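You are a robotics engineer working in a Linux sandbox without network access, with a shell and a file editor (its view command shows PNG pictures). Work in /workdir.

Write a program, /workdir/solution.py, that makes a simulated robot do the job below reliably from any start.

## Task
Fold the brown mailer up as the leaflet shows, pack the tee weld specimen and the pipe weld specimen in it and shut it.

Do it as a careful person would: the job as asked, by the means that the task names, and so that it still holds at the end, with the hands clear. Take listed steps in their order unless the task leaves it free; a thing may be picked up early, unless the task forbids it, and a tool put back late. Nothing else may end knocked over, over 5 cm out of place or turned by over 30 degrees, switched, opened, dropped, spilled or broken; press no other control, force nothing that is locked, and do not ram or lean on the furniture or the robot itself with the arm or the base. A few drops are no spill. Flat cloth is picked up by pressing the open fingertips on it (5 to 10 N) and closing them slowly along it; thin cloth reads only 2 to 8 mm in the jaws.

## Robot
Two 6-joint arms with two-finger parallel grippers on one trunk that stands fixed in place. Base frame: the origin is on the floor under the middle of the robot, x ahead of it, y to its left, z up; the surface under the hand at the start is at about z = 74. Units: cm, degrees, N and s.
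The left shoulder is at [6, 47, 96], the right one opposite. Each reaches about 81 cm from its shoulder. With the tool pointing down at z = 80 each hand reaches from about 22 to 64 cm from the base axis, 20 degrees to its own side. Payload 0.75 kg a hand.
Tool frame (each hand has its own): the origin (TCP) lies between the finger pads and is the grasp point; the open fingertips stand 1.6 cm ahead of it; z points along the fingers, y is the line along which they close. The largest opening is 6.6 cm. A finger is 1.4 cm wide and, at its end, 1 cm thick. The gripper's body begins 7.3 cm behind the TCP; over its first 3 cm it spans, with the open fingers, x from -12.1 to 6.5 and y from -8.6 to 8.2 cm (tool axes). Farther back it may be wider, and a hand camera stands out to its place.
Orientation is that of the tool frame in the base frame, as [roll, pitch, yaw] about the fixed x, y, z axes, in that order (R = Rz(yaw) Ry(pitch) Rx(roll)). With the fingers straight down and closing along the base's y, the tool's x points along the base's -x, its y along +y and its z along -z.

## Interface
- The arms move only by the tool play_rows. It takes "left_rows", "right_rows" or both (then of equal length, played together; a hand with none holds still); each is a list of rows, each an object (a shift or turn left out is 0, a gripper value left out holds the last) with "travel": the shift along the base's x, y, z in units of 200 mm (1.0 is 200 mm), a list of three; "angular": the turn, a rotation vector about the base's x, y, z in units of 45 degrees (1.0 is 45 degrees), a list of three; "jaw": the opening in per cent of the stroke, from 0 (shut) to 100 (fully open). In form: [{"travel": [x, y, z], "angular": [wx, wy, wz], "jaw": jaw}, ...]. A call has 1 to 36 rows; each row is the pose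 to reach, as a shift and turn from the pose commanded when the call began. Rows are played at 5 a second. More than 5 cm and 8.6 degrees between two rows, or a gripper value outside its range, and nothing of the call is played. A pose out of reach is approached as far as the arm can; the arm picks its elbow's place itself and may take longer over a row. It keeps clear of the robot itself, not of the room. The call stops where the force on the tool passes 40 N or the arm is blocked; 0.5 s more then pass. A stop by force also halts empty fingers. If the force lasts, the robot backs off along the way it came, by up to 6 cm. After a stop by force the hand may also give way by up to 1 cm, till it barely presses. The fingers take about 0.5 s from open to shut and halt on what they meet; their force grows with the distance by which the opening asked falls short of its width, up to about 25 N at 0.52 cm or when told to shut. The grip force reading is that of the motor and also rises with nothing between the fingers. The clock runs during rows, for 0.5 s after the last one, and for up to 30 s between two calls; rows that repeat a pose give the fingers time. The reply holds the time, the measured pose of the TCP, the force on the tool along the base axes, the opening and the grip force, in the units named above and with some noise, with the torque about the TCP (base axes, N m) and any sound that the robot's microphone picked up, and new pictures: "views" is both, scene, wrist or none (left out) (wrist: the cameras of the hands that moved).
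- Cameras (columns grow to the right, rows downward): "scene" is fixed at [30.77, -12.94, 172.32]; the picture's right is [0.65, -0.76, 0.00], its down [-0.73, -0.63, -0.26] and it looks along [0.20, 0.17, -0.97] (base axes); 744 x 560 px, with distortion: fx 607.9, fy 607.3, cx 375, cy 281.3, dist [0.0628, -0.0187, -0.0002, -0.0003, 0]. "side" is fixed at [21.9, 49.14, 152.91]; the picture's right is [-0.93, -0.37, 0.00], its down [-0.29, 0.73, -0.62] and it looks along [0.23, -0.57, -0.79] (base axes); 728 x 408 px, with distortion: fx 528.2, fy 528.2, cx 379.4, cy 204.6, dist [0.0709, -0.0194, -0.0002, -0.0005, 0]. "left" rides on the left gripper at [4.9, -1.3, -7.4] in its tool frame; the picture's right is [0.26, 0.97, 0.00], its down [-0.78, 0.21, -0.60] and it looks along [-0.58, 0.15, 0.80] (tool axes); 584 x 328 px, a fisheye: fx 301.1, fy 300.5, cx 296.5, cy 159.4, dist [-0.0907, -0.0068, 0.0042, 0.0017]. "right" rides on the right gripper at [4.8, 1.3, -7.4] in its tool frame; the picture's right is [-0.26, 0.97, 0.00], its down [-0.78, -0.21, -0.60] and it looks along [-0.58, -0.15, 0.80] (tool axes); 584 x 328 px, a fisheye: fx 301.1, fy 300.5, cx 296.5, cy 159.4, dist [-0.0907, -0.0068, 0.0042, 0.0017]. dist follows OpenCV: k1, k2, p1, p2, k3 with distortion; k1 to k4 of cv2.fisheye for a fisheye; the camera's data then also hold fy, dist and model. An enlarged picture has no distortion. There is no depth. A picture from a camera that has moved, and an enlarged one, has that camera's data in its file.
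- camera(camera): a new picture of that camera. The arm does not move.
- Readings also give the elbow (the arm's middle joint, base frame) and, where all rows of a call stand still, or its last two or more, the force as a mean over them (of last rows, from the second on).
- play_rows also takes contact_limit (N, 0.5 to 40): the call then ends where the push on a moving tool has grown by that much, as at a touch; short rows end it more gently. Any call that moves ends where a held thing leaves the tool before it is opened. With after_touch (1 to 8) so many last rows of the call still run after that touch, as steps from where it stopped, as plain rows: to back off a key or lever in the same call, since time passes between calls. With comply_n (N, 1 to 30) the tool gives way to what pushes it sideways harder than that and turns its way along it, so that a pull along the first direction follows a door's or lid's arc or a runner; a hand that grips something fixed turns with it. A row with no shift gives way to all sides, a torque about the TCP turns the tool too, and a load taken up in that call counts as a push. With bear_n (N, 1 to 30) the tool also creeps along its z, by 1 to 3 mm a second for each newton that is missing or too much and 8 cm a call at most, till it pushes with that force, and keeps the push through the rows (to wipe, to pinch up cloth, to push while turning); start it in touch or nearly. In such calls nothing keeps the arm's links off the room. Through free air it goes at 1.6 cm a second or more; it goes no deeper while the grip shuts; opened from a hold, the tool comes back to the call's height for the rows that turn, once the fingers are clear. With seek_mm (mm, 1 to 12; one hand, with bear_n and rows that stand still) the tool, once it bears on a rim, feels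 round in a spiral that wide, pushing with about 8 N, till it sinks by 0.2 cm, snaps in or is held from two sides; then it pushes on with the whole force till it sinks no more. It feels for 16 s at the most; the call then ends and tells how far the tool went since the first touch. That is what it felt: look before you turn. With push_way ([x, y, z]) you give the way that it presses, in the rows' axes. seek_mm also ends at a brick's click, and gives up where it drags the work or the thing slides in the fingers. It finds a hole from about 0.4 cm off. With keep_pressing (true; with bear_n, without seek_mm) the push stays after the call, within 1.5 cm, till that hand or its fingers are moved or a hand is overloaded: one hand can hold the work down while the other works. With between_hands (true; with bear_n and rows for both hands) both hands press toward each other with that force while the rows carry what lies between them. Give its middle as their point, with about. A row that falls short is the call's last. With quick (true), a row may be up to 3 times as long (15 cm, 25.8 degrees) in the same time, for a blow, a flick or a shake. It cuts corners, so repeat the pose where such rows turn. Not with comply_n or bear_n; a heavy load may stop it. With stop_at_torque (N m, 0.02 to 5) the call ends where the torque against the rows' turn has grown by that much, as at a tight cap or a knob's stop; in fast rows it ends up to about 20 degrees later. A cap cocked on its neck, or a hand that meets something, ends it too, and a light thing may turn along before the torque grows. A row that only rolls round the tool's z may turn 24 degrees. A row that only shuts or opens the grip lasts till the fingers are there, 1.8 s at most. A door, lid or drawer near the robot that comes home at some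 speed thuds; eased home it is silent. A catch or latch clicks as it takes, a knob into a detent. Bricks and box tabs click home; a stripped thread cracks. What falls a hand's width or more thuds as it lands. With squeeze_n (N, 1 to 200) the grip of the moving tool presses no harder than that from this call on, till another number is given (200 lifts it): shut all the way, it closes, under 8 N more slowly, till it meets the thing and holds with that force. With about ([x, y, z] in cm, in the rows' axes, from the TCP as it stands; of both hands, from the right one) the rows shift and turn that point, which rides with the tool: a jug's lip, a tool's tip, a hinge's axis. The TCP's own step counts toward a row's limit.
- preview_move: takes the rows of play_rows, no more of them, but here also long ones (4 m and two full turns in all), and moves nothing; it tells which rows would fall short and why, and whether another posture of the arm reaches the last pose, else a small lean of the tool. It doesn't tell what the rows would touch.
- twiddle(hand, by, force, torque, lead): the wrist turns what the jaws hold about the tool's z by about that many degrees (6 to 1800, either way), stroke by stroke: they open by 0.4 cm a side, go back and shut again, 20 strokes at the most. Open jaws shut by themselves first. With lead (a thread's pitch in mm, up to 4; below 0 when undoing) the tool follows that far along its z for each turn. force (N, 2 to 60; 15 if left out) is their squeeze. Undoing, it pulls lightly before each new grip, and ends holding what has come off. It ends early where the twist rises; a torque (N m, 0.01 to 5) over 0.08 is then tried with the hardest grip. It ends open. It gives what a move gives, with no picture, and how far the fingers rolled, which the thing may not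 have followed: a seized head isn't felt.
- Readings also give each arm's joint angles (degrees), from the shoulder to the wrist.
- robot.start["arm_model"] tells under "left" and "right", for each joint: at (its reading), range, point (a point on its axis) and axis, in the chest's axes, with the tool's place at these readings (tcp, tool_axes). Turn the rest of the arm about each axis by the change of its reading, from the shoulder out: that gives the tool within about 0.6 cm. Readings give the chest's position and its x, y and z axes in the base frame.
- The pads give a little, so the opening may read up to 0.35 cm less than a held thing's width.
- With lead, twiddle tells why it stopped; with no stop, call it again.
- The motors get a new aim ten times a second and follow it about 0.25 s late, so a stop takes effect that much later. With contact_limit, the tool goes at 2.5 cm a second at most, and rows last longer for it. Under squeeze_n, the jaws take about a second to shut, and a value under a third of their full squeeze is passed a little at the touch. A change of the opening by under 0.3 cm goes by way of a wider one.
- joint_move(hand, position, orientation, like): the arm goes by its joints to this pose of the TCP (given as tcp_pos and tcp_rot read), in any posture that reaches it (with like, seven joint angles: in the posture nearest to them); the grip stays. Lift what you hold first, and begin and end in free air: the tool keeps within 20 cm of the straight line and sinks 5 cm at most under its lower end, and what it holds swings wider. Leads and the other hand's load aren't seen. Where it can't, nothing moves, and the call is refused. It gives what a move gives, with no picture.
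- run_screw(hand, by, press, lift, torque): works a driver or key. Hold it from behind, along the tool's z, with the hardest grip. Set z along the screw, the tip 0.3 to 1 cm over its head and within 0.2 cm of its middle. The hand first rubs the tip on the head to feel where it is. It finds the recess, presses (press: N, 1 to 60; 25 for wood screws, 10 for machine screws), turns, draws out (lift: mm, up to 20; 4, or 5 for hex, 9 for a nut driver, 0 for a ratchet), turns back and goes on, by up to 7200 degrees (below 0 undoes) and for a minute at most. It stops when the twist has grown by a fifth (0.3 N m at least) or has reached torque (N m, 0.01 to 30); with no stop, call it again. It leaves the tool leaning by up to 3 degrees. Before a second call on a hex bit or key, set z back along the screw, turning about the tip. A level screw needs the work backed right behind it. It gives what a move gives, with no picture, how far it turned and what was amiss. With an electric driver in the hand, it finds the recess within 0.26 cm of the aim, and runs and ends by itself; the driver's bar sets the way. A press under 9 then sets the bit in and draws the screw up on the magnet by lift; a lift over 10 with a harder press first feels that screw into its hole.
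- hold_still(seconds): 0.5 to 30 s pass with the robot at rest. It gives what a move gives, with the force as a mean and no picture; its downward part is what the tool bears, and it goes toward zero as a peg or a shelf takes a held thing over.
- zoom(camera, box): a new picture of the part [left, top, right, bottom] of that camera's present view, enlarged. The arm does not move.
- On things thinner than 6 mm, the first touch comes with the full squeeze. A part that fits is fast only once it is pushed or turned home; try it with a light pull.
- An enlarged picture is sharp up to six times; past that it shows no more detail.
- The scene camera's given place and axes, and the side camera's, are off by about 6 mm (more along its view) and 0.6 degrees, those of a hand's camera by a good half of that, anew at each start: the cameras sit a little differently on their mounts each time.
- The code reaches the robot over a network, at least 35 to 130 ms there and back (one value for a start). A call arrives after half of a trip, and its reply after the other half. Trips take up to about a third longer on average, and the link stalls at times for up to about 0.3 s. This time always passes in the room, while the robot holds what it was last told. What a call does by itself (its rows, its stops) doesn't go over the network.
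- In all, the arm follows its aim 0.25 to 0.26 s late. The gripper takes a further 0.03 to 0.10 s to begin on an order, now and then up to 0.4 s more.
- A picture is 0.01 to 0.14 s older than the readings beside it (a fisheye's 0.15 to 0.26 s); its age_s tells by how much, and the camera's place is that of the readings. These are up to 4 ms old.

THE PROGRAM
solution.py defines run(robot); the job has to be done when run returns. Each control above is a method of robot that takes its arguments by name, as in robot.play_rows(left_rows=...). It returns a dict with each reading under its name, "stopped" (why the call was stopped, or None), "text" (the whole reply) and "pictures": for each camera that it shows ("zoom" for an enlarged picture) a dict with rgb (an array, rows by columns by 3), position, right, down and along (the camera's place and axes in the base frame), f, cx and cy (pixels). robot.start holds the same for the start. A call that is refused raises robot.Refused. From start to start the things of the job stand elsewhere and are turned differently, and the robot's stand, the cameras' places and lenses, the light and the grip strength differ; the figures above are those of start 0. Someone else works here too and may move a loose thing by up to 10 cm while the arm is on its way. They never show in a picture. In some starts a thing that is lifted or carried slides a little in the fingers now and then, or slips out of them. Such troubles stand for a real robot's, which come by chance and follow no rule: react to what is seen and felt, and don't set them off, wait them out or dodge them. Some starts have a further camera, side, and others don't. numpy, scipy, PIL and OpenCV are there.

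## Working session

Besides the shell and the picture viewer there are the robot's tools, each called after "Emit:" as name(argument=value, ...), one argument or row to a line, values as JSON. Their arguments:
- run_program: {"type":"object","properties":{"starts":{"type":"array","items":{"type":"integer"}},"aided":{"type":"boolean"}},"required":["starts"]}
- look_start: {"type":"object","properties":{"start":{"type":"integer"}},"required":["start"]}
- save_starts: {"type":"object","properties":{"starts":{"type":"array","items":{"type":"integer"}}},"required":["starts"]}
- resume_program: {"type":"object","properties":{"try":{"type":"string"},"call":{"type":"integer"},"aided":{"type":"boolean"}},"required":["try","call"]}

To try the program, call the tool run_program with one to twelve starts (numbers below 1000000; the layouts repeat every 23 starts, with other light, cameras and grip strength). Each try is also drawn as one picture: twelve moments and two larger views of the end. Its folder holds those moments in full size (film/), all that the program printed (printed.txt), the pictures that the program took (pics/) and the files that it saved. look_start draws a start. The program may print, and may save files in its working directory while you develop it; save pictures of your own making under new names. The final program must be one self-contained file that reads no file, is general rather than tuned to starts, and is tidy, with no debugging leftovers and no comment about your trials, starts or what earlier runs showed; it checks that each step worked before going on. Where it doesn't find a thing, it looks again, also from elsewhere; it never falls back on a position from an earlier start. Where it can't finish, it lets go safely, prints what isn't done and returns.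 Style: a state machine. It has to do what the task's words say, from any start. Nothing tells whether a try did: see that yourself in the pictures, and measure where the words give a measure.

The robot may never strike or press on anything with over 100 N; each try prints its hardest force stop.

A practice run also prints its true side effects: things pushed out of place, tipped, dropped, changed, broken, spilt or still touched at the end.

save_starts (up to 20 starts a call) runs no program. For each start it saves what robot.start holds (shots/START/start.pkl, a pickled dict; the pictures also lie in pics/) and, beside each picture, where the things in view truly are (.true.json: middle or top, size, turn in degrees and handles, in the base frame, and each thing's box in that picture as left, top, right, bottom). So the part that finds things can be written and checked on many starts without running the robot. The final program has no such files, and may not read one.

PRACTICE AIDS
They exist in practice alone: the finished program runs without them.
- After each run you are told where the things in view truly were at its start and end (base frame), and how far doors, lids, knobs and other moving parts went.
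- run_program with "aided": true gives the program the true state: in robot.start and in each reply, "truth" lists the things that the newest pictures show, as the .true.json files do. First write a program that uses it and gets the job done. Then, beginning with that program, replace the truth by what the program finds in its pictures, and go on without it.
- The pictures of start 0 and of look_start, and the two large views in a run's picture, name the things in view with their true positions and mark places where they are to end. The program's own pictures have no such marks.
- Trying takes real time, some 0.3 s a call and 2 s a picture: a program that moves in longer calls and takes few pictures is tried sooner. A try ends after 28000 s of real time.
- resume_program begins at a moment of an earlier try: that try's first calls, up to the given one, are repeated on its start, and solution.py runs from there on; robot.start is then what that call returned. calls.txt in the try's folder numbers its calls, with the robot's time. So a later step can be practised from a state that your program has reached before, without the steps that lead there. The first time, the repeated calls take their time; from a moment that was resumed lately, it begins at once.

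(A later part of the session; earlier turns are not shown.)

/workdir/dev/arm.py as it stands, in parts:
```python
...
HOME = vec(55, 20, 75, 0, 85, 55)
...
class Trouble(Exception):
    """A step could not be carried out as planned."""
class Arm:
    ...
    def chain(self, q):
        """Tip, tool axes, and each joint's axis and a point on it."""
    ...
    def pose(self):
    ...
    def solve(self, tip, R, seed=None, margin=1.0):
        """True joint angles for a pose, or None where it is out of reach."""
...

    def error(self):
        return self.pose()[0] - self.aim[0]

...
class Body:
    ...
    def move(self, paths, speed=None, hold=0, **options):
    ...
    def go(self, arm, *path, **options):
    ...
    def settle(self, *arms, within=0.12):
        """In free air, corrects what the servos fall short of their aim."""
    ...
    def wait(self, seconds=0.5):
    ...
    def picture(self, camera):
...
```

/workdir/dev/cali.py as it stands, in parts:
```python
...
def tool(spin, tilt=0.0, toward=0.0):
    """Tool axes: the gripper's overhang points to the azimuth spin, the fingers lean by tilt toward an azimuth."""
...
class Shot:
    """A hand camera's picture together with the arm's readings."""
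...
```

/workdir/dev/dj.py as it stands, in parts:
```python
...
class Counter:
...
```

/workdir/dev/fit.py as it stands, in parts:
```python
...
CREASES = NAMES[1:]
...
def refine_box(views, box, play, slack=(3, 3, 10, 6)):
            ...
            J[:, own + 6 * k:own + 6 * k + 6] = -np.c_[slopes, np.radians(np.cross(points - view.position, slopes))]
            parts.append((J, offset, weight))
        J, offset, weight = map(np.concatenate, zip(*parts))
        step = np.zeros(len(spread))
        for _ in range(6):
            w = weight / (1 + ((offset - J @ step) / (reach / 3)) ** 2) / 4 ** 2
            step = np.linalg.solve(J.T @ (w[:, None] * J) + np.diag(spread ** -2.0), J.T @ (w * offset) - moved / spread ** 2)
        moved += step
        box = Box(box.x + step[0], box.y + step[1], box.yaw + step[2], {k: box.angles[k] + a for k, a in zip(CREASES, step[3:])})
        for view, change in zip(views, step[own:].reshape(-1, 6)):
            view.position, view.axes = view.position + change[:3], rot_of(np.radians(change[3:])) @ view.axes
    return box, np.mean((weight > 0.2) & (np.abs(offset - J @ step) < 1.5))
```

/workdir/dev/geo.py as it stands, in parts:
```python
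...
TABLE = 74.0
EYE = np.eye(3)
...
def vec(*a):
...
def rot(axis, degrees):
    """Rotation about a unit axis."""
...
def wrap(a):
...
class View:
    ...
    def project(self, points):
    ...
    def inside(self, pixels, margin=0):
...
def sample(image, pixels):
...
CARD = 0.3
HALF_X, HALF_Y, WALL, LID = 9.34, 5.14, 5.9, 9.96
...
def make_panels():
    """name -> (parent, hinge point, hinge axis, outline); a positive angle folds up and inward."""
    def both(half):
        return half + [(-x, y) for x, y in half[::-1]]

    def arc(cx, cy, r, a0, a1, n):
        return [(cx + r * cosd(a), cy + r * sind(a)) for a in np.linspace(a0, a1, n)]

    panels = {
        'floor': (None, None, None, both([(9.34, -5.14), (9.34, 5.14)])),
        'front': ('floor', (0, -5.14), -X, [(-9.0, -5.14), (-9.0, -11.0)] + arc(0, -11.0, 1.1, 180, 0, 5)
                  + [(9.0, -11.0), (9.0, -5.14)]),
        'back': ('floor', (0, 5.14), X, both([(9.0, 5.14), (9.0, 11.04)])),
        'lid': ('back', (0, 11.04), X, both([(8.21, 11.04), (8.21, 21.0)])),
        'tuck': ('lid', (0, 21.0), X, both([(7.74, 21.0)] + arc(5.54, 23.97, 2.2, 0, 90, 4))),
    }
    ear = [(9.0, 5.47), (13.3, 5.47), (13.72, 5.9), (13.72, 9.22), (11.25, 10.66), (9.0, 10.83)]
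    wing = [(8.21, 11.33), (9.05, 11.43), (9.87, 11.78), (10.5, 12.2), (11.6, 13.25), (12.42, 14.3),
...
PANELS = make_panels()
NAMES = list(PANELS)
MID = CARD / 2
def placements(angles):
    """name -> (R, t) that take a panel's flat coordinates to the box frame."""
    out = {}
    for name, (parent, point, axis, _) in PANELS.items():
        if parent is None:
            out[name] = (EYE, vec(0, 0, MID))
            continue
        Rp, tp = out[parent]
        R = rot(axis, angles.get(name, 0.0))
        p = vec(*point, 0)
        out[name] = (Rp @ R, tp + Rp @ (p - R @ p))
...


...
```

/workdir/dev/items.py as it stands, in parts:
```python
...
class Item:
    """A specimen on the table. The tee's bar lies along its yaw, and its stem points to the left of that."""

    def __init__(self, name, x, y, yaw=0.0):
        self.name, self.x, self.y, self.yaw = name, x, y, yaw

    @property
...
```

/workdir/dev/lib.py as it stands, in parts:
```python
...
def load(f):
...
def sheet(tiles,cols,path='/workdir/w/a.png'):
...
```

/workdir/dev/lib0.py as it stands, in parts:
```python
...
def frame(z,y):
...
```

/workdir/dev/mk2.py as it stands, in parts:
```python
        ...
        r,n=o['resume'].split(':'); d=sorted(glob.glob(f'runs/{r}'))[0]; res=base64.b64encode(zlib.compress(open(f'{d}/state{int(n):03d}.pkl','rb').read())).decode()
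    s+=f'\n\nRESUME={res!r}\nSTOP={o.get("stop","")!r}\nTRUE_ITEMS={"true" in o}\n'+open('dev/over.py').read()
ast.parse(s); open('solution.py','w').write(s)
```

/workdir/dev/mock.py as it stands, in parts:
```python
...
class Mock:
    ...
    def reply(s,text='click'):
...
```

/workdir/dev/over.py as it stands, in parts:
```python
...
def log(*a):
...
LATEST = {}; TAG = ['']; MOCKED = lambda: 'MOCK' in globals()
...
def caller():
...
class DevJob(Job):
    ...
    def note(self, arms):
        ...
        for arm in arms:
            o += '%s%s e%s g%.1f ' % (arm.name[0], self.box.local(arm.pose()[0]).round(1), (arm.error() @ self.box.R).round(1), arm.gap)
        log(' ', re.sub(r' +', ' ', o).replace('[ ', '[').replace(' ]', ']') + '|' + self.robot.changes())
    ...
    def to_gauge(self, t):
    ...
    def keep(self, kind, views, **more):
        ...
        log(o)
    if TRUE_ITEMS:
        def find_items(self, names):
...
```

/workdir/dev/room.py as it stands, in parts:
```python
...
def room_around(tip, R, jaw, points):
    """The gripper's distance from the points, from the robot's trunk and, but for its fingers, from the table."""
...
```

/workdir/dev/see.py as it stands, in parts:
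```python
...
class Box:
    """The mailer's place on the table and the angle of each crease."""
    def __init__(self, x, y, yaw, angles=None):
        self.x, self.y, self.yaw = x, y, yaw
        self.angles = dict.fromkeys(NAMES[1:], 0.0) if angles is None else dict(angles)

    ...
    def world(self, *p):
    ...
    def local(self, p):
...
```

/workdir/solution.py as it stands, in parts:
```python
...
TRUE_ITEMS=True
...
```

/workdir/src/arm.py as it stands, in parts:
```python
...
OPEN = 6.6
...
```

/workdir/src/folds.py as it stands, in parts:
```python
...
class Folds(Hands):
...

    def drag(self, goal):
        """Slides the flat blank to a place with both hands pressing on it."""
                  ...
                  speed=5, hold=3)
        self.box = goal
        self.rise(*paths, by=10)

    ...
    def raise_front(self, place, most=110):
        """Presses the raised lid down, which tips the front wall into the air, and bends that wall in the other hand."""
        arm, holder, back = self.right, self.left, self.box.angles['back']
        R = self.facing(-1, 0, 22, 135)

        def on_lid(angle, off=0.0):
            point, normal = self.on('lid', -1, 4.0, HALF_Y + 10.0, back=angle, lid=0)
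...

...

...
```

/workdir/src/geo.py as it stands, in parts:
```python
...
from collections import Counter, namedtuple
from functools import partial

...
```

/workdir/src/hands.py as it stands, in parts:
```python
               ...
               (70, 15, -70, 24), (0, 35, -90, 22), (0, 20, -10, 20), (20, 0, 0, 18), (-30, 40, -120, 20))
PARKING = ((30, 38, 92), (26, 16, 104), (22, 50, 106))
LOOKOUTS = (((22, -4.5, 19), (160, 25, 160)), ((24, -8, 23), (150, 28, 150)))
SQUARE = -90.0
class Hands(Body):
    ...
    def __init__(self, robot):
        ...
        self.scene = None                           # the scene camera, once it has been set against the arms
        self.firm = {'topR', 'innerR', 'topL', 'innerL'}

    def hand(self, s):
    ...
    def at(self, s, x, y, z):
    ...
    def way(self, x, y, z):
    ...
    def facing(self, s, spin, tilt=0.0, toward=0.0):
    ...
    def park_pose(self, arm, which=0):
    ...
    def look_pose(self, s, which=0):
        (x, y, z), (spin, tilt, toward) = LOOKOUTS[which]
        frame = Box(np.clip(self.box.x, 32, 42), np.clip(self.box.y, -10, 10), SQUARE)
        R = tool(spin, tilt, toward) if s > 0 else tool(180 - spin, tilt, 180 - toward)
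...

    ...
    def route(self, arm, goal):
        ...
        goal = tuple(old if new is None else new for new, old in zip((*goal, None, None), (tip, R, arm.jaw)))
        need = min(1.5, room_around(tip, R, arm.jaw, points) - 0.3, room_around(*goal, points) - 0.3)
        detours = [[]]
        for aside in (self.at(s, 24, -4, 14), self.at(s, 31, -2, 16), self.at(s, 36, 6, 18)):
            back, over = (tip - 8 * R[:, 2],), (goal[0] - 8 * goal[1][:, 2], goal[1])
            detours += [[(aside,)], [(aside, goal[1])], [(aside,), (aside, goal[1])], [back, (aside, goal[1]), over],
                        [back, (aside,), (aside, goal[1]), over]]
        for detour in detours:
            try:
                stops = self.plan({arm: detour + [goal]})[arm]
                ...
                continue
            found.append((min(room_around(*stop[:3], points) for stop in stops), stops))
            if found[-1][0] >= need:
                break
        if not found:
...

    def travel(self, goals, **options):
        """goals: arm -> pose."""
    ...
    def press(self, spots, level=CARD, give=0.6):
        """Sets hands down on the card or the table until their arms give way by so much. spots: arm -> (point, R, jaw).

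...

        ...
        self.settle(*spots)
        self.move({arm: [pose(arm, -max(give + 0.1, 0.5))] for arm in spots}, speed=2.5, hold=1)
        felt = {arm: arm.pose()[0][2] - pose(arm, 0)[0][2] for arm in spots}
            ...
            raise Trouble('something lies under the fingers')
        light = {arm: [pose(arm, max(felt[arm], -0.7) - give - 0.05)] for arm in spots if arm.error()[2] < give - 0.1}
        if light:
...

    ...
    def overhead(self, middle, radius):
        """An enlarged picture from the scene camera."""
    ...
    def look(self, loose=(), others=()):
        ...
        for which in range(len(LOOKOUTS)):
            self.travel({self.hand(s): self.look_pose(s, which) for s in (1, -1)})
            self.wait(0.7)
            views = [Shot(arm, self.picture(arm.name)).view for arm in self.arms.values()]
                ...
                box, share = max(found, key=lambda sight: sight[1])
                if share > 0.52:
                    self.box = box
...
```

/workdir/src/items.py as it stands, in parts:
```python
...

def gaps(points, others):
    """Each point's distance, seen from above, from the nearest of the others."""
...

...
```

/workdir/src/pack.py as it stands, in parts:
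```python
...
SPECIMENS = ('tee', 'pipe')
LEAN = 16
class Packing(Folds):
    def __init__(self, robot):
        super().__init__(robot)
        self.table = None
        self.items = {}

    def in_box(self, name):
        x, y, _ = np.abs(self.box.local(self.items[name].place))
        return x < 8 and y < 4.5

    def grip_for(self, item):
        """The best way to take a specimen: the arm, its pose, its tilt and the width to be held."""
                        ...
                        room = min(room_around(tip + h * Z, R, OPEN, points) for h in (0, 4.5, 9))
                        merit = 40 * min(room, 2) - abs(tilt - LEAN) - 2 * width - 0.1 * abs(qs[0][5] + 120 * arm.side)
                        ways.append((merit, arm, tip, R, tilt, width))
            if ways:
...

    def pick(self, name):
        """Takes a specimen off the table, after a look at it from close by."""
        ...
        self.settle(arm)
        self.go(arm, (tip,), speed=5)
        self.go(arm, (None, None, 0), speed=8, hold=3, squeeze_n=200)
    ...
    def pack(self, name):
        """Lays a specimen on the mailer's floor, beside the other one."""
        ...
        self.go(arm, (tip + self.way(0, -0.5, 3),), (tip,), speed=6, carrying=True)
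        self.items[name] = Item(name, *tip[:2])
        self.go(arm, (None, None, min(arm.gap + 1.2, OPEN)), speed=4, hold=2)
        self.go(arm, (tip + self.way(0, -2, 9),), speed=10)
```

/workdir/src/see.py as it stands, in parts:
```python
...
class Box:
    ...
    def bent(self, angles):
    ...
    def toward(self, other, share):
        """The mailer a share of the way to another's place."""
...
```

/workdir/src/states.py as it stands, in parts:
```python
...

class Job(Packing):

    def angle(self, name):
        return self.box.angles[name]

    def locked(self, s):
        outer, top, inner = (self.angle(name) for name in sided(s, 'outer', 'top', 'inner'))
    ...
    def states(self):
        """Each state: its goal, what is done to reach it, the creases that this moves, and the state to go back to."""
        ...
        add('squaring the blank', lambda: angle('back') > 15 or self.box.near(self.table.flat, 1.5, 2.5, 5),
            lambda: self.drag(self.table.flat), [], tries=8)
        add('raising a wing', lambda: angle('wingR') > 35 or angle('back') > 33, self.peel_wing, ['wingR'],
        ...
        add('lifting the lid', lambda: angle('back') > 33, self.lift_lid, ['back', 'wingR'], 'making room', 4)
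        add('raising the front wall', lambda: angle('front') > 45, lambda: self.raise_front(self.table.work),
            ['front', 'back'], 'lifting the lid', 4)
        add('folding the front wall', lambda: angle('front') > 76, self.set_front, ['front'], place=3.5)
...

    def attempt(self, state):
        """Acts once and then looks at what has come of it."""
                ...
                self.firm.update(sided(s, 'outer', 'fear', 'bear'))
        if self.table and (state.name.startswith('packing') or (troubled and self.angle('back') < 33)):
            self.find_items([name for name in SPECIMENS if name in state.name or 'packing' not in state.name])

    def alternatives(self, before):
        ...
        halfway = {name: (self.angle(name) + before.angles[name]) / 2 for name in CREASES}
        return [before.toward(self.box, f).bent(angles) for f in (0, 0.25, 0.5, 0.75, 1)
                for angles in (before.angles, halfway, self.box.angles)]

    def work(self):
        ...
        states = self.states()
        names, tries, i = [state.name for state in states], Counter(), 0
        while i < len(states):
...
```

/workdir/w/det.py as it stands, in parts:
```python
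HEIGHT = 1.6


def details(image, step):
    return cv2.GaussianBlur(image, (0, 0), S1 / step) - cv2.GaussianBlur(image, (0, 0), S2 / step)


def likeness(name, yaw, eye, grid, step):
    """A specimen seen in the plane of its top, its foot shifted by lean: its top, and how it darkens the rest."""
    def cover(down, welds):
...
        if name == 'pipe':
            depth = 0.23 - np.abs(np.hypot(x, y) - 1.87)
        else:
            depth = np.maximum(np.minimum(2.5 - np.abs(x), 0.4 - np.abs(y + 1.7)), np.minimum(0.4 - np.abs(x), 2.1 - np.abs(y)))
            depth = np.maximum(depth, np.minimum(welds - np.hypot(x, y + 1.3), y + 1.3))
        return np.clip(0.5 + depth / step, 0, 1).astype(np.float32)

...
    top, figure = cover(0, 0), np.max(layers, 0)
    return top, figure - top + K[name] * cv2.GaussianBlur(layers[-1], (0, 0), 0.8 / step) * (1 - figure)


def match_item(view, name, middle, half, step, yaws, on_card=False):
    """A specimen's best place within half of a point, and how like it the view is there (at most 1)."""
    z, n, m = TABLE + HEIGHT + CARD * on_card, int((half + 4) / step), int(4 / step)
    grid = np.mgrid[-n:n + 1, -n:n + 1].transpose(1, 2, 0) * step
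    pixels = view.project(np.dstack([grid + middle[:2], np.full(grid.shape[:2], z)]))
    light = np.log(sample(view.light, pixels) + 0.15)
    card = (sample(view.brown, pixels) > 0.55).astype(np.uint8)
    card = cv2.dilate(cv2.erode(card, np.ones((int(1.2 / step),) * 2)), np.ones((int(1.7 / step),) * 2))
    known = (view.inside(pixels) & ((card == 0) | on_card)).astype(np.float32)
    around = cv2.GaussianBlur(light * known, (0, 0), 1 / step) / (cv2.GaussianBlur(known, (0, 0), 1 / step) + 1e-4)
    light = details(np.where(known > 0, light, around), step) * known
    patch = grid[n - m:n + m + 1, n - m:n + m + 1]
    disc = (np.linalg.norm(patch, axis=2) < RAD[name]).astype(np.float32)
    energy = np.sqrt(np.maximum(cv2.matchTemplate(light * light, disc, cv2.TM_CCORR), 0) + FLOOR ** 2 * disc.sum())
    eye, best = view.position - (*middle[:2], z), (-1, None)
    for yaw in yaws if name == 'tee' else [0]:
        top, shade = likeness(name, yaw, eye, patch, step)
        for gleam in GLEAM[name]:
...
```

```bash
cd /workdir; python3 - <<'E'
import re
def sub(f,a,b,n=1):
    s=open(f).read(); assert s.count(a)>=1,(f,a); open(f,'w').write(s.replace(a,b) if n==0 else s.replace(a,b,n))
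# --- specimens
sub('src/items.py','''def gaps(points, others):''','''HEIGHT = 1.6
# how dark the shade round its foot is, how bright its top may be, its radius with that shade, and a sure match
LOOKS = {'tee': (1.3, (-0.4, 0.3), 3.6, 0.73), 'pipe': (1.6, (-1.0,), 3.2, 0.57)}


def details(image, step):
    return cv2.GaussianBlur(image, (0, 0), 0.12 / step) - cv2.GaussianBlur(image, (0, 0), 0.7 / step)


def likeness(name, yaw, eye, grid, step):
    """A specimen as the eye sees it, drawn in the plane of its top: that top, and how it darkens the rest."""
    def cover(down, welds):
        x, y = ((grid + (grid - eye[:2]) * down / eye[2]) @ rot(Z, yaw)[:2, :2]).transpose(2, 0, 1)
        if name == 'pipe':
            depth = 0.23 - np.abs(np.hypot(x, y) - 1.87)
        else:
            depth = np.max([np.minimum(2.5 - np.abs(x), 0.4 - np.abs(y + 1.7)), np.minimum(0.4 - np.abs(x), 2.1 - np.abs(y)),
                            np.minimum(welds - np.hypot(x, y + 1.3), y + 1.3)], 0)
        return np.clip(0.5 + depth / step, 0, 1).astype(np.float32)

    layers = [cover(down, 1.2) for down in np.linspace(0, HEIGHT, 4)]
    top, figure = cover(0, 0), np.max(layers, 0)
    return top, figure - top + LOOKS[name][0] * cv2.GaussianBlur(layers[-1], (0, 0), 0.8 / step) * (1 - figure)


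def match_item(view, name, middle, half, step, yaws, on_card):
    """A specimen's best place within half of a point, and by how much that is better than a sure match."""
    _, gleams, radius, sure = LOOKS[name]
    z, n, m = TABLE + HEIGHT + CARD * on_card, int((half + 4) / step), int(4 / step)
    grid = np.mgrid[-n:n + 1, -n:n + 1].transpose(1, 2, 0) * step
    pixels = view.project(np.dstack([grid + middle[:2], np.full(grid.shape[:2], z)]))
    light, card = np.log(sample(view.light, pixels) + 0.15), (sample(view.brown, pixels) > 0.55).astype(np.uint8)
    card = cv2.dilate(cv2.erode(card, np.ones((int(1.2 / step),) * 2)), np.ones((int(1.7 / step),) * 2))
    used = (view.inside(pixels) & ((card == 0) | on_card)).astype(np.float32)
    around = cv2.GaussianBlur(light * used, (0, 0), 1 / step) / (cv2.GaussianBlur(used, (0, 0), 1 / step) + 1e-4)
    light = details(np.where(used > 0, light, around), step) * used
    patch = grid[n - m:n + m + 1, n - m:n + m + 1]
    disc = (np.linalg.norm(patch, axis=2) < radius).astype(np.float32)
    energy = np.sqrt(np.maximum(cv2.matchTemplate(light * light, disc, cv2.TM_CCORR), 0) + 0.02 ** 2 * disc.sum())
    found = []
    for yaw in yaws if name == 'tee' else [0]:
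        top, shade = likeness(name, yaw, view.position - (*middle[:2], z), patch, step)
        for gleam in gleams:
            model = details(gleam * top - shade, step) * disc
            score = cv2.matchTemplate(light, model / np.linalg.norm(model), cv2.TM_CCORR) / energy
            i, j = np.unravel_index(score.argmax(), score.shape)
            found.append(Item(name, *grid[i + m, j + m] + middle[:2], yaw, score[i, j] - sure))
    return max(found, key=merit)


def merit(item):
    return item.merit


def find_item(view, name, middle, radius, on_card=False):
    """What is most like a specimen within a radius of a point."""
    tile = 4 if view.fisheye else 9
    steps = np.arange(tile - radius, radius, 2 * tile)
    spots = [middle + vec(x, y, 0) for x in steps for y in steps]
    found = [match_item(view, name, spot, tile, 0.25, range(0, 360, 15), on_card) for spot in spots]
    return max((match_item(view, name, item.place, 0.6, 0.1, item.yaw + np.arange(-10, 11, 2.5), on_card)
                for item in sorted(found, key=merit)[-3:]), key=merit)


def gaps(points, others):''')
sub('src/items.py','''    def __init__(self, name, x, y, yaw=0.0):
        self.name, self.x, self.y, self.yaw = name, x, y, yaw
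''','''    def __init__(self, name, x, y, yaw=0.0, merit=0.0):
        self.name, self.x, self.y, self.yaw, self.merit = name, x, y, yaw, merit
''')
sub('src/pack.py','''        self.table = None
        self.items = {}
''','''        self.items = {}
''')
sub('src/pack.py','''    def grip_for(self, item):''','''    def hand_view(self, arm):
        self.wait(0.7)
        return Shot(arm, self.picture(arm.name)).view

    def look_inside(self, arm):
        """Looks for the specimens on the mailer's floor; returns the names of those that lie there."""
        self.travel({arm: (self.at(1, 0, -2, 10), self.box.R @ tool(270, LEAN, 90), OPEN)})
        view = self.hand_view(arm)
        found = [find_item(view, name, self.box.origin, 8, True) for name in SPECIMENS]
        found = {item.name: item for item in found if item.merit > -0.1 and self.on_floor(item)}
        self.items.update(found)
        return list(found)

    def find_items(self, names):
        """Looks for specimens with the scene camera, moving the arms aside to one place after another."""
        missing = list(names)
        for which in range(len(PARKING)):
            self.travel({arm: self.park_pose(arm, which) for arm in self.arms.values()})
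            last = [self.items[name].place for name in missing if name in self.items]
            for middle in last + [vec(48, -27, TABLE), vec(48, 27, TABLE)]:
                view = self.overhead(middle, 30)
                for on_card in (False, True)[:1 + (which > 0)]:
                    for item in [find_item(view, name, middle, 36, on_card) for name in missing]:
                        if item.merit > 0:
                            self.items[item.name] = item
                            missing.remove(item.name)
                if not missing:
                    return
        raise Trouble('the %s specimen was not found' % missing[0])

    def close_look(self, arm, item):
        view = self.hand_view(arm)
        for radius, on_card in ((4, False), (12, False), (12, True)):
            seen = find_item(view, item.name, item.place, radius, on_card)
            if seen.merit > -0.05:
                return seen
        raise Trouble('the %s specimen is not where it was' % item.name)

    def grip_for(self, item):''')
sub('src/pack.py','''    def in_box(self, name):
        x, y, _ = np.abs(self.box.local(self.items[name].place))
        return x < 8 and y < 4.5
''','''    def on_floor(self, item):
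        x, y, _ = np.abs(self.box.local(item.place))
        return x < 8 and y < 4.5

    def in_box(self, name):
        return self.on_floor(self.items[name])
''')
s=open('src/pack.py').read()
a=s.index('    def pick(self'); b=s.index("        self.go(arm, (tip,), speed=5)")
s=s[:a]+'''    def hover(self, name):
        """Brings a hand over a specimen, looking at it on the way down; returns the grip, or None if it has moved."""
        item = self.items[name]
        arm, tip, R, tilt, width = self.grip_for(item)
        self.travel({arm: (tip + 9 * Z, R, OPEN)})
        for _ in range(2):
            seen = self.items[name] = self.close_look(arm, item)
            if np.linalg.norm(seen.place - item.place) > 1.5 or abs(wrap(seen.yaw - item.yaw)) > 12:
                self.go(arm, (vec(*arm.aim[0][:2], tip[2] + 9),), speed=10)
                return None
            turn = rot(Z, wrap(seen.yaw - item.yaw))
            item, tip, R = seen, seen.place + turn @ (tip - item.place), turn @ R
            self.go(arm, (tip + 4 * Z, R), speed=10)
        self.settle(arm)
        return arm, tip, R, tilt, width

    def pick(self, name):
        """Takes a specimen off the table."""
        grip = self.hover(name) or self.hover(name) or self.hover(name)
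        if not grip:
            raise Trouble('the %s specimen does not stay where it was seen' % name)
        arm, tip, R, tilt, width = grip
'''+s[b:]
s=s.replace("                        merit = 40 *","                        worth = 40 *").replace("ways.append((merit,","ways.append((worth,")
s=s.replace('''        self.items[name] = Item(name, *tip[:2])
''','').replace('''        self.go(arm, (tip + self.way(0, -2, 9),), speed=10)
''','''        self.go(arm, (tip + self.way(0, -2, 9),), speed=10)
        self.look_inside(arm)
''')
open('src/pack.py','w').write(s)
sub('src/states.py','''        if self.table and (state.name.startswith('packing') or (troubled and self.angle('back') < 33)):
            self.find_items([name for name in SPECIMENS if name in state.name or 'packing' not in state.name])
''','''        if state.name.startswith('packing') and not state.reached():
            name = state.name.split()[2]
            if name not in self.look_inside(self.right):
                self.find_items([name])
        elif troubled and self.table and self.angle('back') < 33:
            self.find_items(SPECIMENS)
''')
# --- tipped blank
sub('src/geo.py','''            out[name] = (EYE, vec(0, 0, MID))
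            continue
        Rp, tp = out[parent]
''','''            point, axis = (0, HALF_Y), -X
        Rp, tp = out[parent] if parent else (EYE, MID * Z)
''')
sub('src/geo.py','''    """name -> (R, t) that take a panel's flat coordinates to the box frame."""
    out = {}
    for name, (parent, point, axis, _) in PANELS.items():
        if parent is None:
            point, axis = (0, HALF_Y), -X
''','''    """name -> (R, t) that take a panel's flat coordinates to the box frame. The floor may be tipped on its back edge."""
    out = {}
    for name, (parent, point, axis, _) in PANELS.items():
''')
sub('src/geo.py',"'floor': (None, None, None,","'floor': (None, (0, 5.14), -X,")
sub('src/see.py',"dict.fromkeys(NAMES[1:], 0.0)","dict.fromkeys(NAMES, 0.0)")
sub('src/fit.py',"box = Box(box.x + step[0], box.y + step[1], box.yaw + step[2], {k: box.angles[k] + a for k, a in zip(CREASES, step[3:])})",
 "box = Box(*step[:3] + (box.x, box.y, box.yaw), box.angles).bent({k: box.angles[k] + a for k, a in zip(CREASES, step[3:])})")
sub('src/states.py','''        return [before.toward(self.box, f).bent(angles) for f in (0, 0.25, 0.5, 0.75, 1)
                for angles in (before.angles, halfway, self.box.angles)]''','''        shapes = [before.angles, halfway, self.box.angles]
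        if before.angles['back'] > 25 and before.angles['front'] < 45:
            shapes += [{**before.angles, 'floor': tipped} for tipped in (0, before.angles['back'])]
        return [before.toward(self.box, f).bent(angles) for f in (0, 0.25, 0.5, 0.75, 1) for angles in shapes]''')
sub('src/states.py',"lambda: angle('front') > 45, lambda: self.raise_front(self.table.work),\n            ['front'","lambda: angle('front') > 45 and not angle('floor'),\n            lambda: self.raise_front(self.table.work), ['front'")
sub('src/folds.py','''        R = self.facing(-1, 0, 22, 135)

        def on_lid''','''        R, self.box.angles['floor'] = self.facing(-1, 0, 22, 135), 0.0

        def on_lid''')
# --- moving about
sub('src/hands.py',"(22, 50, 106))","(38, 52, 102))")
sub('src/hands.py',"((24, -8, 23), (150, 28, 150)))","((20, 0, 22), (172, 25, 172)))")
sub('src/hands.py',"np.clip(self.box.x, 32, 42), np.clip(self.box.y, -10, 10)","np.clip(self.box.x, 34, 42), np.clip(self.box.y, -5, 5)")
sub('src/hands.py',"        self.firm = {","        self.table = None\n        self.firm = {")
sub('src/hands.py','''        need = min(1.5, room_around(tip, R, arm.jaw, points) - 0.3, room_around(*goal, points) - 0.3)
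        detours = [[]]
''','''        detours = [[]]

        def room(stop):
            """An upper arm that leans far back could meet what stands behind the robot."""
            return min(room_around(*stop[:3], points), (stop[3][1] + 22) / 3)

''')
sub('src/hands.py','''            found.append((min(room_around(*stop[:3], points) for stop in stops), stops))
            if found[-1][0] >= need:
''','''            found.append((min(map(room, stops)), stops))
            if found[-1][0] >= min(1.8, room((tip, R, arm.jaw, arm.aim_q)), room(stops[-1])) - 0.3:
''')
sub('src/hands.py','''        self.move({arm: [pose(arm, -max(give + 0.1, 0.5))] for arm in spots}, speed=2.5, hold=1)''','''        soft = {arm: arm.softness(arm.aim_q) for arm in spots}
        self.move({arm: [pose(arm, -soft[arm] * max(give + 0.1, 0.5))] for arm in spots}, speed=2.5, hold=1)''')
sub('src/hands.py','''        light = {arm: [pose(arm, max(felt[arm], -0.7) - give - 0.05)] for arm in spots if arm.error()[2] < give - 0.1}''','''        light = {arm: [pose(arm, max(felt[arm], -0.7) - soft[arm] * give - 0.05)] for arm in spots
                 if arm.error()[2] < soft[arm] * give - 0.1}''')
sub('src/arm.py','''    def error(self):''','''    def softness(self, q):
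        """How readily the hand gives way upward: 1 with the arm reaching well out, less near the shoulder."""
        p, _, axes, points = self.chain(q)
        return np.clip(np.sum(np.cross(axes, p - points)[1:3, 2] ** 2) / 3000, 0.55, 1)

    def error(self):''')
sub('src/hands.py','''            self.travel({self.hand(s): self.look_pose(s, which) for s in (1, -1)})
''','''            with suppress(Trouble):
                self.travel({self.hand(s): self.look_pose(s, which) for s in (1, -1)})
''')
sub('src/geo.py',"from functools","from contextlib import suppress\nfrom functools")
sub('src/hands.py',"share > 0.52","share > 0.48")
s=open('src/folds.py').read()
a=s.index('    def drag(self'); b=s.index("        self.box = goal\n")
s=s[:a]+'''    def drag_path(self, arm, stages, spots):
        """The stops of a hand that presses on the first of the spots which it can follow all the way."""
        s = -arm.side if abs(wrap(self.box.yaw - SQUARE)) < 90 else arm.side
        for x, y in spots:
            points = [stage.world(s * x, y, 0) for stage in stages]
            for R in [tool(0, tilt, -55 * arm.side) for tilt in (0, 12, 24, 36, 45)]:
                stops = [(p, R, 0.0, arm.solve(p, R, HOME, 8)) for p in points]
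                if all(q is not None and room_around(p, R, 0, np.empty((0, 3))) > 0.3 for p, _, _, q in stops):
                    if gaps(points, self.table.bare).max() < 1:
                        return stops
        raise Trouble('the %s hand cannot follow the mailer' % arm.name)

    def drag(self, goal, tried=0, give=0.7):
        """Slides the flat blank to a place with both hands pressing on it."""
        turn = np.clip(wrap(goal.yaw - self.box.yaw), -80, 80)
        goal = Box(goal.x, goal.y, self.box.yaw + turn, self.box.angles)
        stages = [self.box.toward(goal, f) for f in np.linspace(0, 1, 4 + int(abs(turn) / 8))]
        spots = np.roll([(14, 0), (11.3, 8), (10.5, 16.5), (11.3, -8)], -(tried // 4), 0)
        paths = {arm: self.drag_path(arm, stages, spots) for arm in self.arms.values()}
        self.move({arm: [(path[0][0] + 10 * Z, *path[0][1:3])] for arm, path in paths.items()})
        self.press({arm: path[0][:3] for arm, path in paths.items()}, give=give)
        levels = {arm: arm.aim[0][2] + give * arm.softness(arm.aim_q) for arm in paths}
        self.move({arm: [(vec(*p[:2], levels[arm] - give * arm.softness(q)),) for p, _, _, q in path[1:]]
                   for arm, path in paths.items()}, speed=5, hold=3)
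'''+s[b:]
open('src/folds.py','w').write(s)
sub('src/states.py',"lambda: self.drag(self.table.flat), [], tries=8)","lambda: self.drag(self.table.flat, self.tries['squaring the blank']), [], tries=10)")
sub('src/states.py','''class Job(Packing):
''','''class Job(Packing):

    def __init__(self, robot):
        super().__init__(robot)
        self.tries, self.to_do = Counter(), []
''')
sub('src/states.py',"[state.name for state in states], Counter(), 0","[state.name for state in states], self.tries, 0")
# --- overlay
s=open('dev/over.py').read()
a=s.index('    if TRUE_ITEMS:'); b=s.index('    def attempt(self')
s=s[:a]+'''    def hand_view(self, arm):
        v = super().hand_view(arm)
        if not MOCKED(): self.keep('hand', [v], caller=caller(), items={k: i.__dict__ for k, i in self.items.items()})
        return v
    def find_items(self, names):
        if MOCKED():
            for n in names: self.items.setdefault(n, Item(n, *self.to_gauge(LATEST[n])))
            return
        super().find_items(names); log('ITEMS #%d' % self.robot.n, *[self.item_error(self.items[n]) for n in names])
    def close_look(self, arm, item):
        if MOCKED(): return item
        seen = super().close_look(arm, item); log('CLOSE #%d' % self.robot.n, self.item_error(seen)); return seen
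    def look_inside(self, arm):
        tip = arm.aim[0]
        if MOCKED():
            self.travel({arm: (self.at(1, 0, -2, 10), self.box.R @ tool(270, LEAN, 90), OPEN)}); n = TAG[0].split()[2]; self.items[n] = Item(n, *tip[:2]); return [n]
        out = super().look_inside(arm); log('INSIDE #%d' % self.robot.n, *[self.item_error(self.items[n]) for n in out])
        if TRUE_ITEMS:
            for n in SPECIMENS:
                t = Item(n, *self.to_gauge(LATEST[n]))
                if self.on_floor(t) and n not in out: log('!! missed inside', n); self.items[n] = t; out.append(n)
        return out
    def item_error(self, i):
        t = self.to_gauge(LATEST[i.name]) if self.gauge else (i.x, i.y, i.yaw)
        return '%s(%.1f %.1f %.0f) m%.2f err(%.1f %.1f %.0f)' % (i.name, i.x, i.y, i.yaw, i.merit, i.x - t[0], i.y - t[1], wrap(i.yaw - t[2]) if i.name == 'tee' else 0)
'''+s[b:]
s=s.replace("o += '%s%s e%s g%.1f ' % (arm.name[0], self.box.local(arm.pose()[0]).round(1), (arm.error() @ self.box.R).round(1), arm.gap)","F = np.linalg.norm(self.reply.get(arm.name + '_ft_force', 0))\n            o += '%s%s e%s g%.1f %s' % (arm.name[0], self.box.local(arm.pose()[0]).round(1), (arm.error() @ self.box.R).round(1), arm.gap, 'F%.0f ' % F if F > 18 else '')")
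open('dev/over.py','w').write(s)
E
python3 dev/mk2.py true; for s in 1 12 15 13; do echo $s; done | OMP_NUM_THREADS=1 xargs -P2 -I{} sh -c 'ELBOW=-16 python3 dev/mock.py {} n; grep -a "==\|!!" w/mock{}/log.txt | grep -v "not reached: making" | head -5; grep "press" w/mock{}/log.txt | head -1'
```

```text
calls 424 pictures 75 time 811
[(('folding the tuck flap', 'fold_tuck.travel', 'right'), -18)]
== DONE t811 {'lid': -0.0, 'tuck': None, 'front': None, 'back': -0.0}
  press #96 t131 l[-11.3 8. 1.1] e[-0. -0. -0.] g4.2 r[14. -0. 1.1] e[0. -0. -0.] g4.2 |
calls 413 pictures 75 time 785
[(('folding the tuck flap', 'fold_tuck.travel', 'right'), -18)]
== DONE t785 {'lid': -0.0, 'tuck': -0.0, 'front': None, 'back': -0.0}
  press #85 t109 l[-11.3 8. 1.1] e[-0. -0. 0.] g4.2 r[14. -0. 1.1] e[0. -0. -0.] g4.2 |
calls 413 pictures 75 time 783
[(('folding the tuck flap', 'fold_tuck.travel', 'right'), -18)]
== DONE t783 {'lid': None, 'tuck': None, 'front': None, 'back': -0.0}
  press #85 t101 l[-14. -0. 1.1] e[-0. -0. -0.] g0.8 r[11.3 8. 1.1] e[0. -0. 0.] g0.8 |
calls 412 pictures 75 time 783
[(('folding the tuck flap', 'fold_tuck.travel', 'right'), -18)]
== DONE t783 {'lid': None, 'tuck': None, 'front': 0.0, 'back': None}
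  press #85 t110 l[-14. -0. 1.1] e[-0. -0. -0.] g4.2 r[11.3 8. 1.1] e[0. -0. -0.] g4.2 |
```

Emit:
run_program(
  starts=[24,35,38,36,31,46,50,52,53,57],
  aided=true,
)

```text
start 24: the program ran to its end; ended at 532 s after 288 calls; force stops 0; side effects: none; picture: runs/057_start24/film.png
truly, at the start (base frame, cm): brown mailer middle [26.6, -9.0, 74.1], turned -60.0 degrees; tee weld specimen middle [42.5, -25.8, 74.8], turned -11.0 degrees; brown mailer inside top [26.9, -8.8, 74.3], turned -60.0 degrees; pipe weld specimen middle [40.9, 13.0, 74.8], turned -50.0 degrees; brown mailer left lid wing middle [35.2, 8.0, 74.1], turned to 0.0 degrees (shut 90.0, open 0.0); brown mailer left back ear middle [27.8, 4.7, 74.1], turned to 0.0 degrees (shut 90.0, open 0.0); brown mailer lid middle [40.4, -0.9, 74.1], turned to -0.0 degrees (shut 90.0, open 0.0); brown mailer back wall middle [33.6, -4.9, 74.1], turned to -0.0 degrees (shut 90.0, open 0.0); brown mailer tuck flap middle [46.9, 2.9, 74.1], turned to -0.0 degrees (shut 90.0, open 0.0); brown mailer left outer wall middle [20.4, 1.6, 74.1], turned to -0.0 degrees (shut 90.0, open 0.0); brown mailer right inner wall middle [36.1, -25.3, 74.1], turned to -0.0 degrees (shut 90.0, open 0.0); brown mailer left wall top middle [18.7, 4.4, 74.1], turned to -0.0 degrees (shut 90.0, open 0.0); brown mailer left inner wall middle [17.1, 7.2, 74.1], turned to -0.0 degrees (shut 90.0, open 0.0); brown mailer right wall top middle [34.4, -22.5, 74.1], turned to -0.0 degrees (shut 90.0, open 0.0); brown mailer right outer wall middle [32.8, -19.7, 74.1], turned to -0.0 degrees (shut 90.0, open 0.0); brown mailer right lid wing middle [45.7, -9.9, 74.1], turned to 0.0 degrees (shut 90.0, open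 0.0)
truly, at the end (base frame, cm): brown mailer middle [37.8, 6.5, 74.2], turned -87.0 degrees; tee weld specimen middle [44.1, -32.2, 74.8], turned -9.0 degrees; brown mailer inside top [38.2, 6.5, 74.3], turned -87.0 degrees; pipe weld specimen middle [50.7, 26.2, 74.8], turned -49.0 degrees; brown mailer left front ear middle [31.8, 17.4, 76.9], turned to -0.9 degrees (shut 90.0, open 0.0); brown mailer left inner wall middle [36.9, 25.2, 74.1], turned to 0.2 degrees (shut 90.0, open 0.0); brown mailer left wall top middle [37.1, 22.0, 74.2], turned to -0.2 degrees (shut 90.0, open 0.0); brown mailer right front ear middle [32.8, -5.0, 76.9], turned to -0.9 degrees (shut 90.0, open 0.0); brown mailer right inner wall middle [38.6, -12.3, 74.2], turned to 0.0 degrees (shut 90.0, open 0.0); brown mailer left outer wall middle [37.2, 18.8, 74.2], turned to 0.0 degrees (shut 90.0, open 0.0); brown mailer left lid wing middle [50.8, 17.4, 81.2], turned to 0.1 degrees (shut 90.0, open 0.0); brown mailer right wall top middle [38.5, -9.1, 74.2], turned to 0.6 degrees (shut 90.0, open 0.0); brown mailer left back ear middle [44.6, 18.0, 76.0], turned to 0.1 degrees (shut 90.0, open 0.0); brown mailer right outer wall middle [38.3, -5.8, 74.2], turned to 0.0 degrees (shut 90.0, open 0.0); brown mailer right lid wing middle [51.6, -3.3, 81.4], turned to 6.2 degrees (shut 90.0, open 0.0); brown mailer right back ear middle [45.6, -4.4, 76.0], turned to 0.2 degrees (shut 90.0, open 0.0)
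truly, parts that move: brown mailer left lid wing turns from 90 (shut) to 0 (open) degrees: 0 at the start, 0 to 0.1 on the way, 0.1 at the end; brown mailer left back ear turns from 90 (shut) to 0 (open) degrees: 0 at the start, -0.1 to 0.1 on the way, 0.1 at the end; brown mailer lid turns from 90 (shut) to 0 (open) degrees: -0 at the start, -0.6 to 6.9 on the way, 0.3 at the end; brown mailer back wall turns from 90 (shut) to 0 (open) degrees: -0 at the start, -0 to 81.8 on the way, 40 at the end; brown mailer tuck flap turns from 90 (shut) to 0 (open) degrees: -0 at the start, -0.9 to 0.1 on the way, -0.5 at the end; brown mailer left outer wall turns from 90 (shut) to 0 (open) degrees: -0 at the start, -0.1 to 0.2 on the way, 0 at the end; brown mailer right inner wall turns from 90 (shut) to 0 (open) degrees: -0 at the start, -0.1 to 0.1 on the way, 0 at the end; brown mailer left wall top turns from 90 (shut) to 0 (open) degrees: -0 at the start, -0.3 to 0.8 on the way, -0.2 at the end

start 35: the program ran to its end; ended at 569 s after 310 calls; force stops 0; side effects: none; picture: runs/057_start35/film.png
truly, at the start (base frame, cm): brown mailer middle [28.7, 0.8, 74.1], turned -61.0 degrees; tee weld specimen middle [51.5, -25.3, 74.8], turned -125.0 degrees; brown mailer inside top [29.0, 1.0, 74.3], turned -61.0 degrees; pipe weld specimen middle [52.1, 17.8, 74.8], turned 140.0 degrees; brown mailer right inner wall middle [37.8, -15.6, 74.1], turned to -0.0 degrees (shut 90.0, open 0.0); brown mailer right wall top middle [36.3, -12.8, 74.1], turned to -0.0 degrees (shut 90.0, open 0.0); brown mailer right outer wall middle [34.7, -9.9, 74.1], turned to -0.0 degrees (shut 90.0, open 0.0); brown mailer right front ear middle [27.2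, -12.9, 74.1], turned to -0.0 degrees (shut 90.0, open 0.0); brown mailer left outer wall middle [22.7, 11.5, 74.1], turned to -0.0 degrees (shut 90.0, open 0.0); brown mailer left back ear middle [30.2, 14.5, 74.1], turned to 0.0 degrees (shut 90.0, open 0.0); brown mailer left wall top middle [21.1, 14.4, 74.1], turned to -0.0 degrees (shut 90.0, open 0.0); brown mailer back wall middle [35.8, 4.8, 74.1], turned to -0.0 degrees (shut 90.0, open 0.0); brown mailer left front ear middle [16.3, 6.7, 74.1], turned to -0.0 degrees (shut 90.0, open 0.0); brown mailer right back ear middle [41.1, -5.1, 74.1], turned to 0.0 degrees (shut 90.0, open 0.0); brown mailer front wall middle [21.6, -3.1, 74.1], turned to 0.0 degrees (shut 90.0, open 0.0); brown mailer left inner wall middle [19.5, 17.2, 74.1], turned to -0.0 degrees (shut 90.0, open 0.0)
truly, at the end (base frame, cm): brown mailer middle [41.7, 2.2, 74.2], turned -73.0 degrees; tee weld specimen middle [51.5, -25.3, 74.8], turned -125.0 degrees; brown mailer inside top [42.1, 2.3, 74.3], turned -73.0 degrees; pipe weld specimen middle [51.4, 25.6, 74.8], turned 141.0 degrees; brown mailer right front ear middle [39.6, -10.1, 76.9], turned to -0.8 degrees (shut 90.0, open 0.0); brown mailer left inner wall middle [36.3, 20.2, 74.1], turned to 0.3 degrees (shut 90.0, open 0.0); brown mailer left lid wing middle [51.8, 16.1, 81.0], turned to 0.5 degrees (shut 90.0, open 0.0); brown mailer left wall top middle [37.2, 17.2, 74.2], turned to -0.3 degrees (shut 90.0, open 0.0); brown mailer left front ear middle [33.2, 11.4, 76.9], turned to -0.8 degrees (shut 90.0, open 0.0); brown mailer left back ear middle [45.5, 15.1, 75.9], turned to 0.6 degrees (shut 90.0, open 0.0); brown mailer right inner wall middle [47.1,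 -15.8, 74.2], turned to -0.0 degrees (shut 90.0, open 0.0); brown mailer left outer wall middle [38.2, 14.0, 74.2], turned to 0.0 degrees (shut 90.0, open 0.0); brown mailer right wall top middle [46.2, -12.7, 74.2], turned to 0.4 degrees (shut 90.0, open 0.0); brown mailer right outer wall middle [45.2, -9.6, 74.2], turned to 0.0 degrees (shut 90.0, open 0.0); brown mailer front wall middle [36.4, 0.6, 77.1], turned to 83.4 degrees (shut 90.0, open 0.0); brown mailer right back ear middle [52.0, -6.4, 75.9], turned to 0.1 degrees (shut 90.0, open 0.0)
truly, parts that move: brown mailer right inner wall turns from 90 (shut) to 0 (open) degrees: -0 at the start, -0 to -0 on the way, -0 at the end; brown mailer right wall top turns from 90 (shut) to 0 (open) degrees: -0 at the start, -0 to 0.5 on the way, 0.4 at the end; brown mailer right outer wall turns from 90 (shut) to 0 (open) degrees: -0 at the start, -0.1 to 0.9 on the way, 0 at the end; brown mailer right front ear turns from 90 (shut) to 0 (open) degrees: -0 at the start, -8.6 to -0 on the way, -0.8 at the end; brown mailer left outer wall turns from 90 (shut) to 0 (open) degrees: -0 at the start, -0.1 to 0.6 on the way, 0 at the end; brown mailer left back ear turns from 90 (shut) to 0 (open) degrees: 0 at the start, -0.1 to 0.6 on the way, 0.6 at the end; brown mailer left wall top turns from 90 (shut) to 0 (open) degrees: -0 at the start, -0.5 to 0.6 on the way, -0.3 at the end; brown mailer back wall turns from 90 (shut) to 0 (open) degrees: -0 at the start, -0 to 81 on the way, 38.5 at the end

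start 38: the program ran to its end; ended at 865 s after 408 calls; force stops 3, the hardest at 40 N; side effects: none; picture: runs/057_start38/film.png
truly, at the start (base frame, cm): brown mailer middle [29.4, -0.1, 74.1], turned -125.0 degrees; tee weld specimen middle [32.2, -30.2, 74.8], turned 70.0 degrees; brown mailer inside top [29.7, -0.4, 74.3], turned -125.0 degrees; pipe weld specimen middle [53.8, 36.4, 74.8], turned -165.0 degrees; brown mailer left inner wall middle [40.1, 15.3, 74.1], turned to -0.0 degrees (shut 90.0, open 0.0); brown mailer left wall top middle [38.3, 12.7, 74.1], turned to -0.0 degrees (shut 90.0, open 0.0); brown mailer left outer wall middle [36.4, 10.0, 74.1], turned to -0.0 degrees (shut 90.0, open 0.0); brown mailer left front ear middle [29.3, 13.6, 74.1], turned to -0.0 degrees (shut 90.0, open 0.0); brown mailer left back ear middle [42.3, 4.6, 74.1], turned to 0.0 degrees (shut 90.0, open 0.0); brown mailer front wall middle [22.7, 4.5, 74.1], turned to 0.0 degrees (shut 90.0, open 0.0); brown mailer right back ear middle [29.5, -13.9, 74.1], turned to 0.0 degrees (shut 90.0, open 0.0); brown mailer right lid wing middle [36.6, -17.8, 74.1], turned to 0.0 degrees (shut 90.0, open 0.0); brown mailer left lid wing middle [48.5, -0.8, 74.1], turned to 0.0 degrees (shut 90.0, open 0.0); brown mailer back wall middle [36.0, -4.8, 74.1], turned to -0.0 degrees (shut 90.0, open 0.0); brown mailer right outer wall middle [22.3, -10.2, 74.1], turned to -0.0 degrees (shut 90.0, open 0.0); brown mailer lid middle [42.5, -9.3, 74.1], turned to -0.0 degrees (shut 90.0, open 0.0)
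truly, at the end (base frame, cm): brown mailer middle [37.2, 0.2, 74.1], turned -90.0 degrees; tee weld specimen middle [41.6, -32.3, 74.8], turned 72.0 degrees; brown mailer inside top [37.6, 0.2, 74.3], turned -90.0 degrees; pipe weld specimen middle [53.8, 36.4, 74.8], turned -165.0 degrees; brown mailer left inner wall middle [37.2, 17.0, 79.9], turned to 1.1 degrees (shut 90.0, open 0.0); brown mailer right inner wall middle [37.2, -10.6, 81.5], turned to 31.2 degrees (shut 90.0, open 0.0); brown mailer right lid wing middle [44.5, -10.1, 84.9], turned to 4.4 degrees (shut 90.0, open 0.0); brown mailer left lid wing middle [44.6, 10.6, 84.8], turned to 0.1 degrees (shut 90.0, open 0.0); brown mailer right wall top middle [37.2, -12.7, 79.1], turned to 52.4 degrees (shut 90.0, open 0.0); brown mailer left wall top middle [37.2, 14.5, 77.9], turned to 1.0 degrees (shut 90.0, open 0.0); brown mailer right outer wall middle [37.2, -11.0, 76.5], turned to 52.0 degrees (shut 90.0, open 0.0); brown mailer right front ear middle [34.1, -8.8, 77.1], turned to 89.1 degrees (shut 90.0, open 0.0); brown mailer tuck flap middle [46.3, 0.2, 92.2], turned to 0.0 degrees (shut 90.0, open 0.0); brown mailer left front ear middle [34.0, 9.3, 77.1], turned to 86.5 degrees (shut 90.0, open 0.0); brown mailer left outer wall middle [37.2, 11.9, 75.9], turned to 36.8 degrees (shut 90.0, open 0.0); brown mailer right back ear middle [40.8, -9.1, 77.4], turned to 83.2 degrees (shut 90.0, open 0.0)
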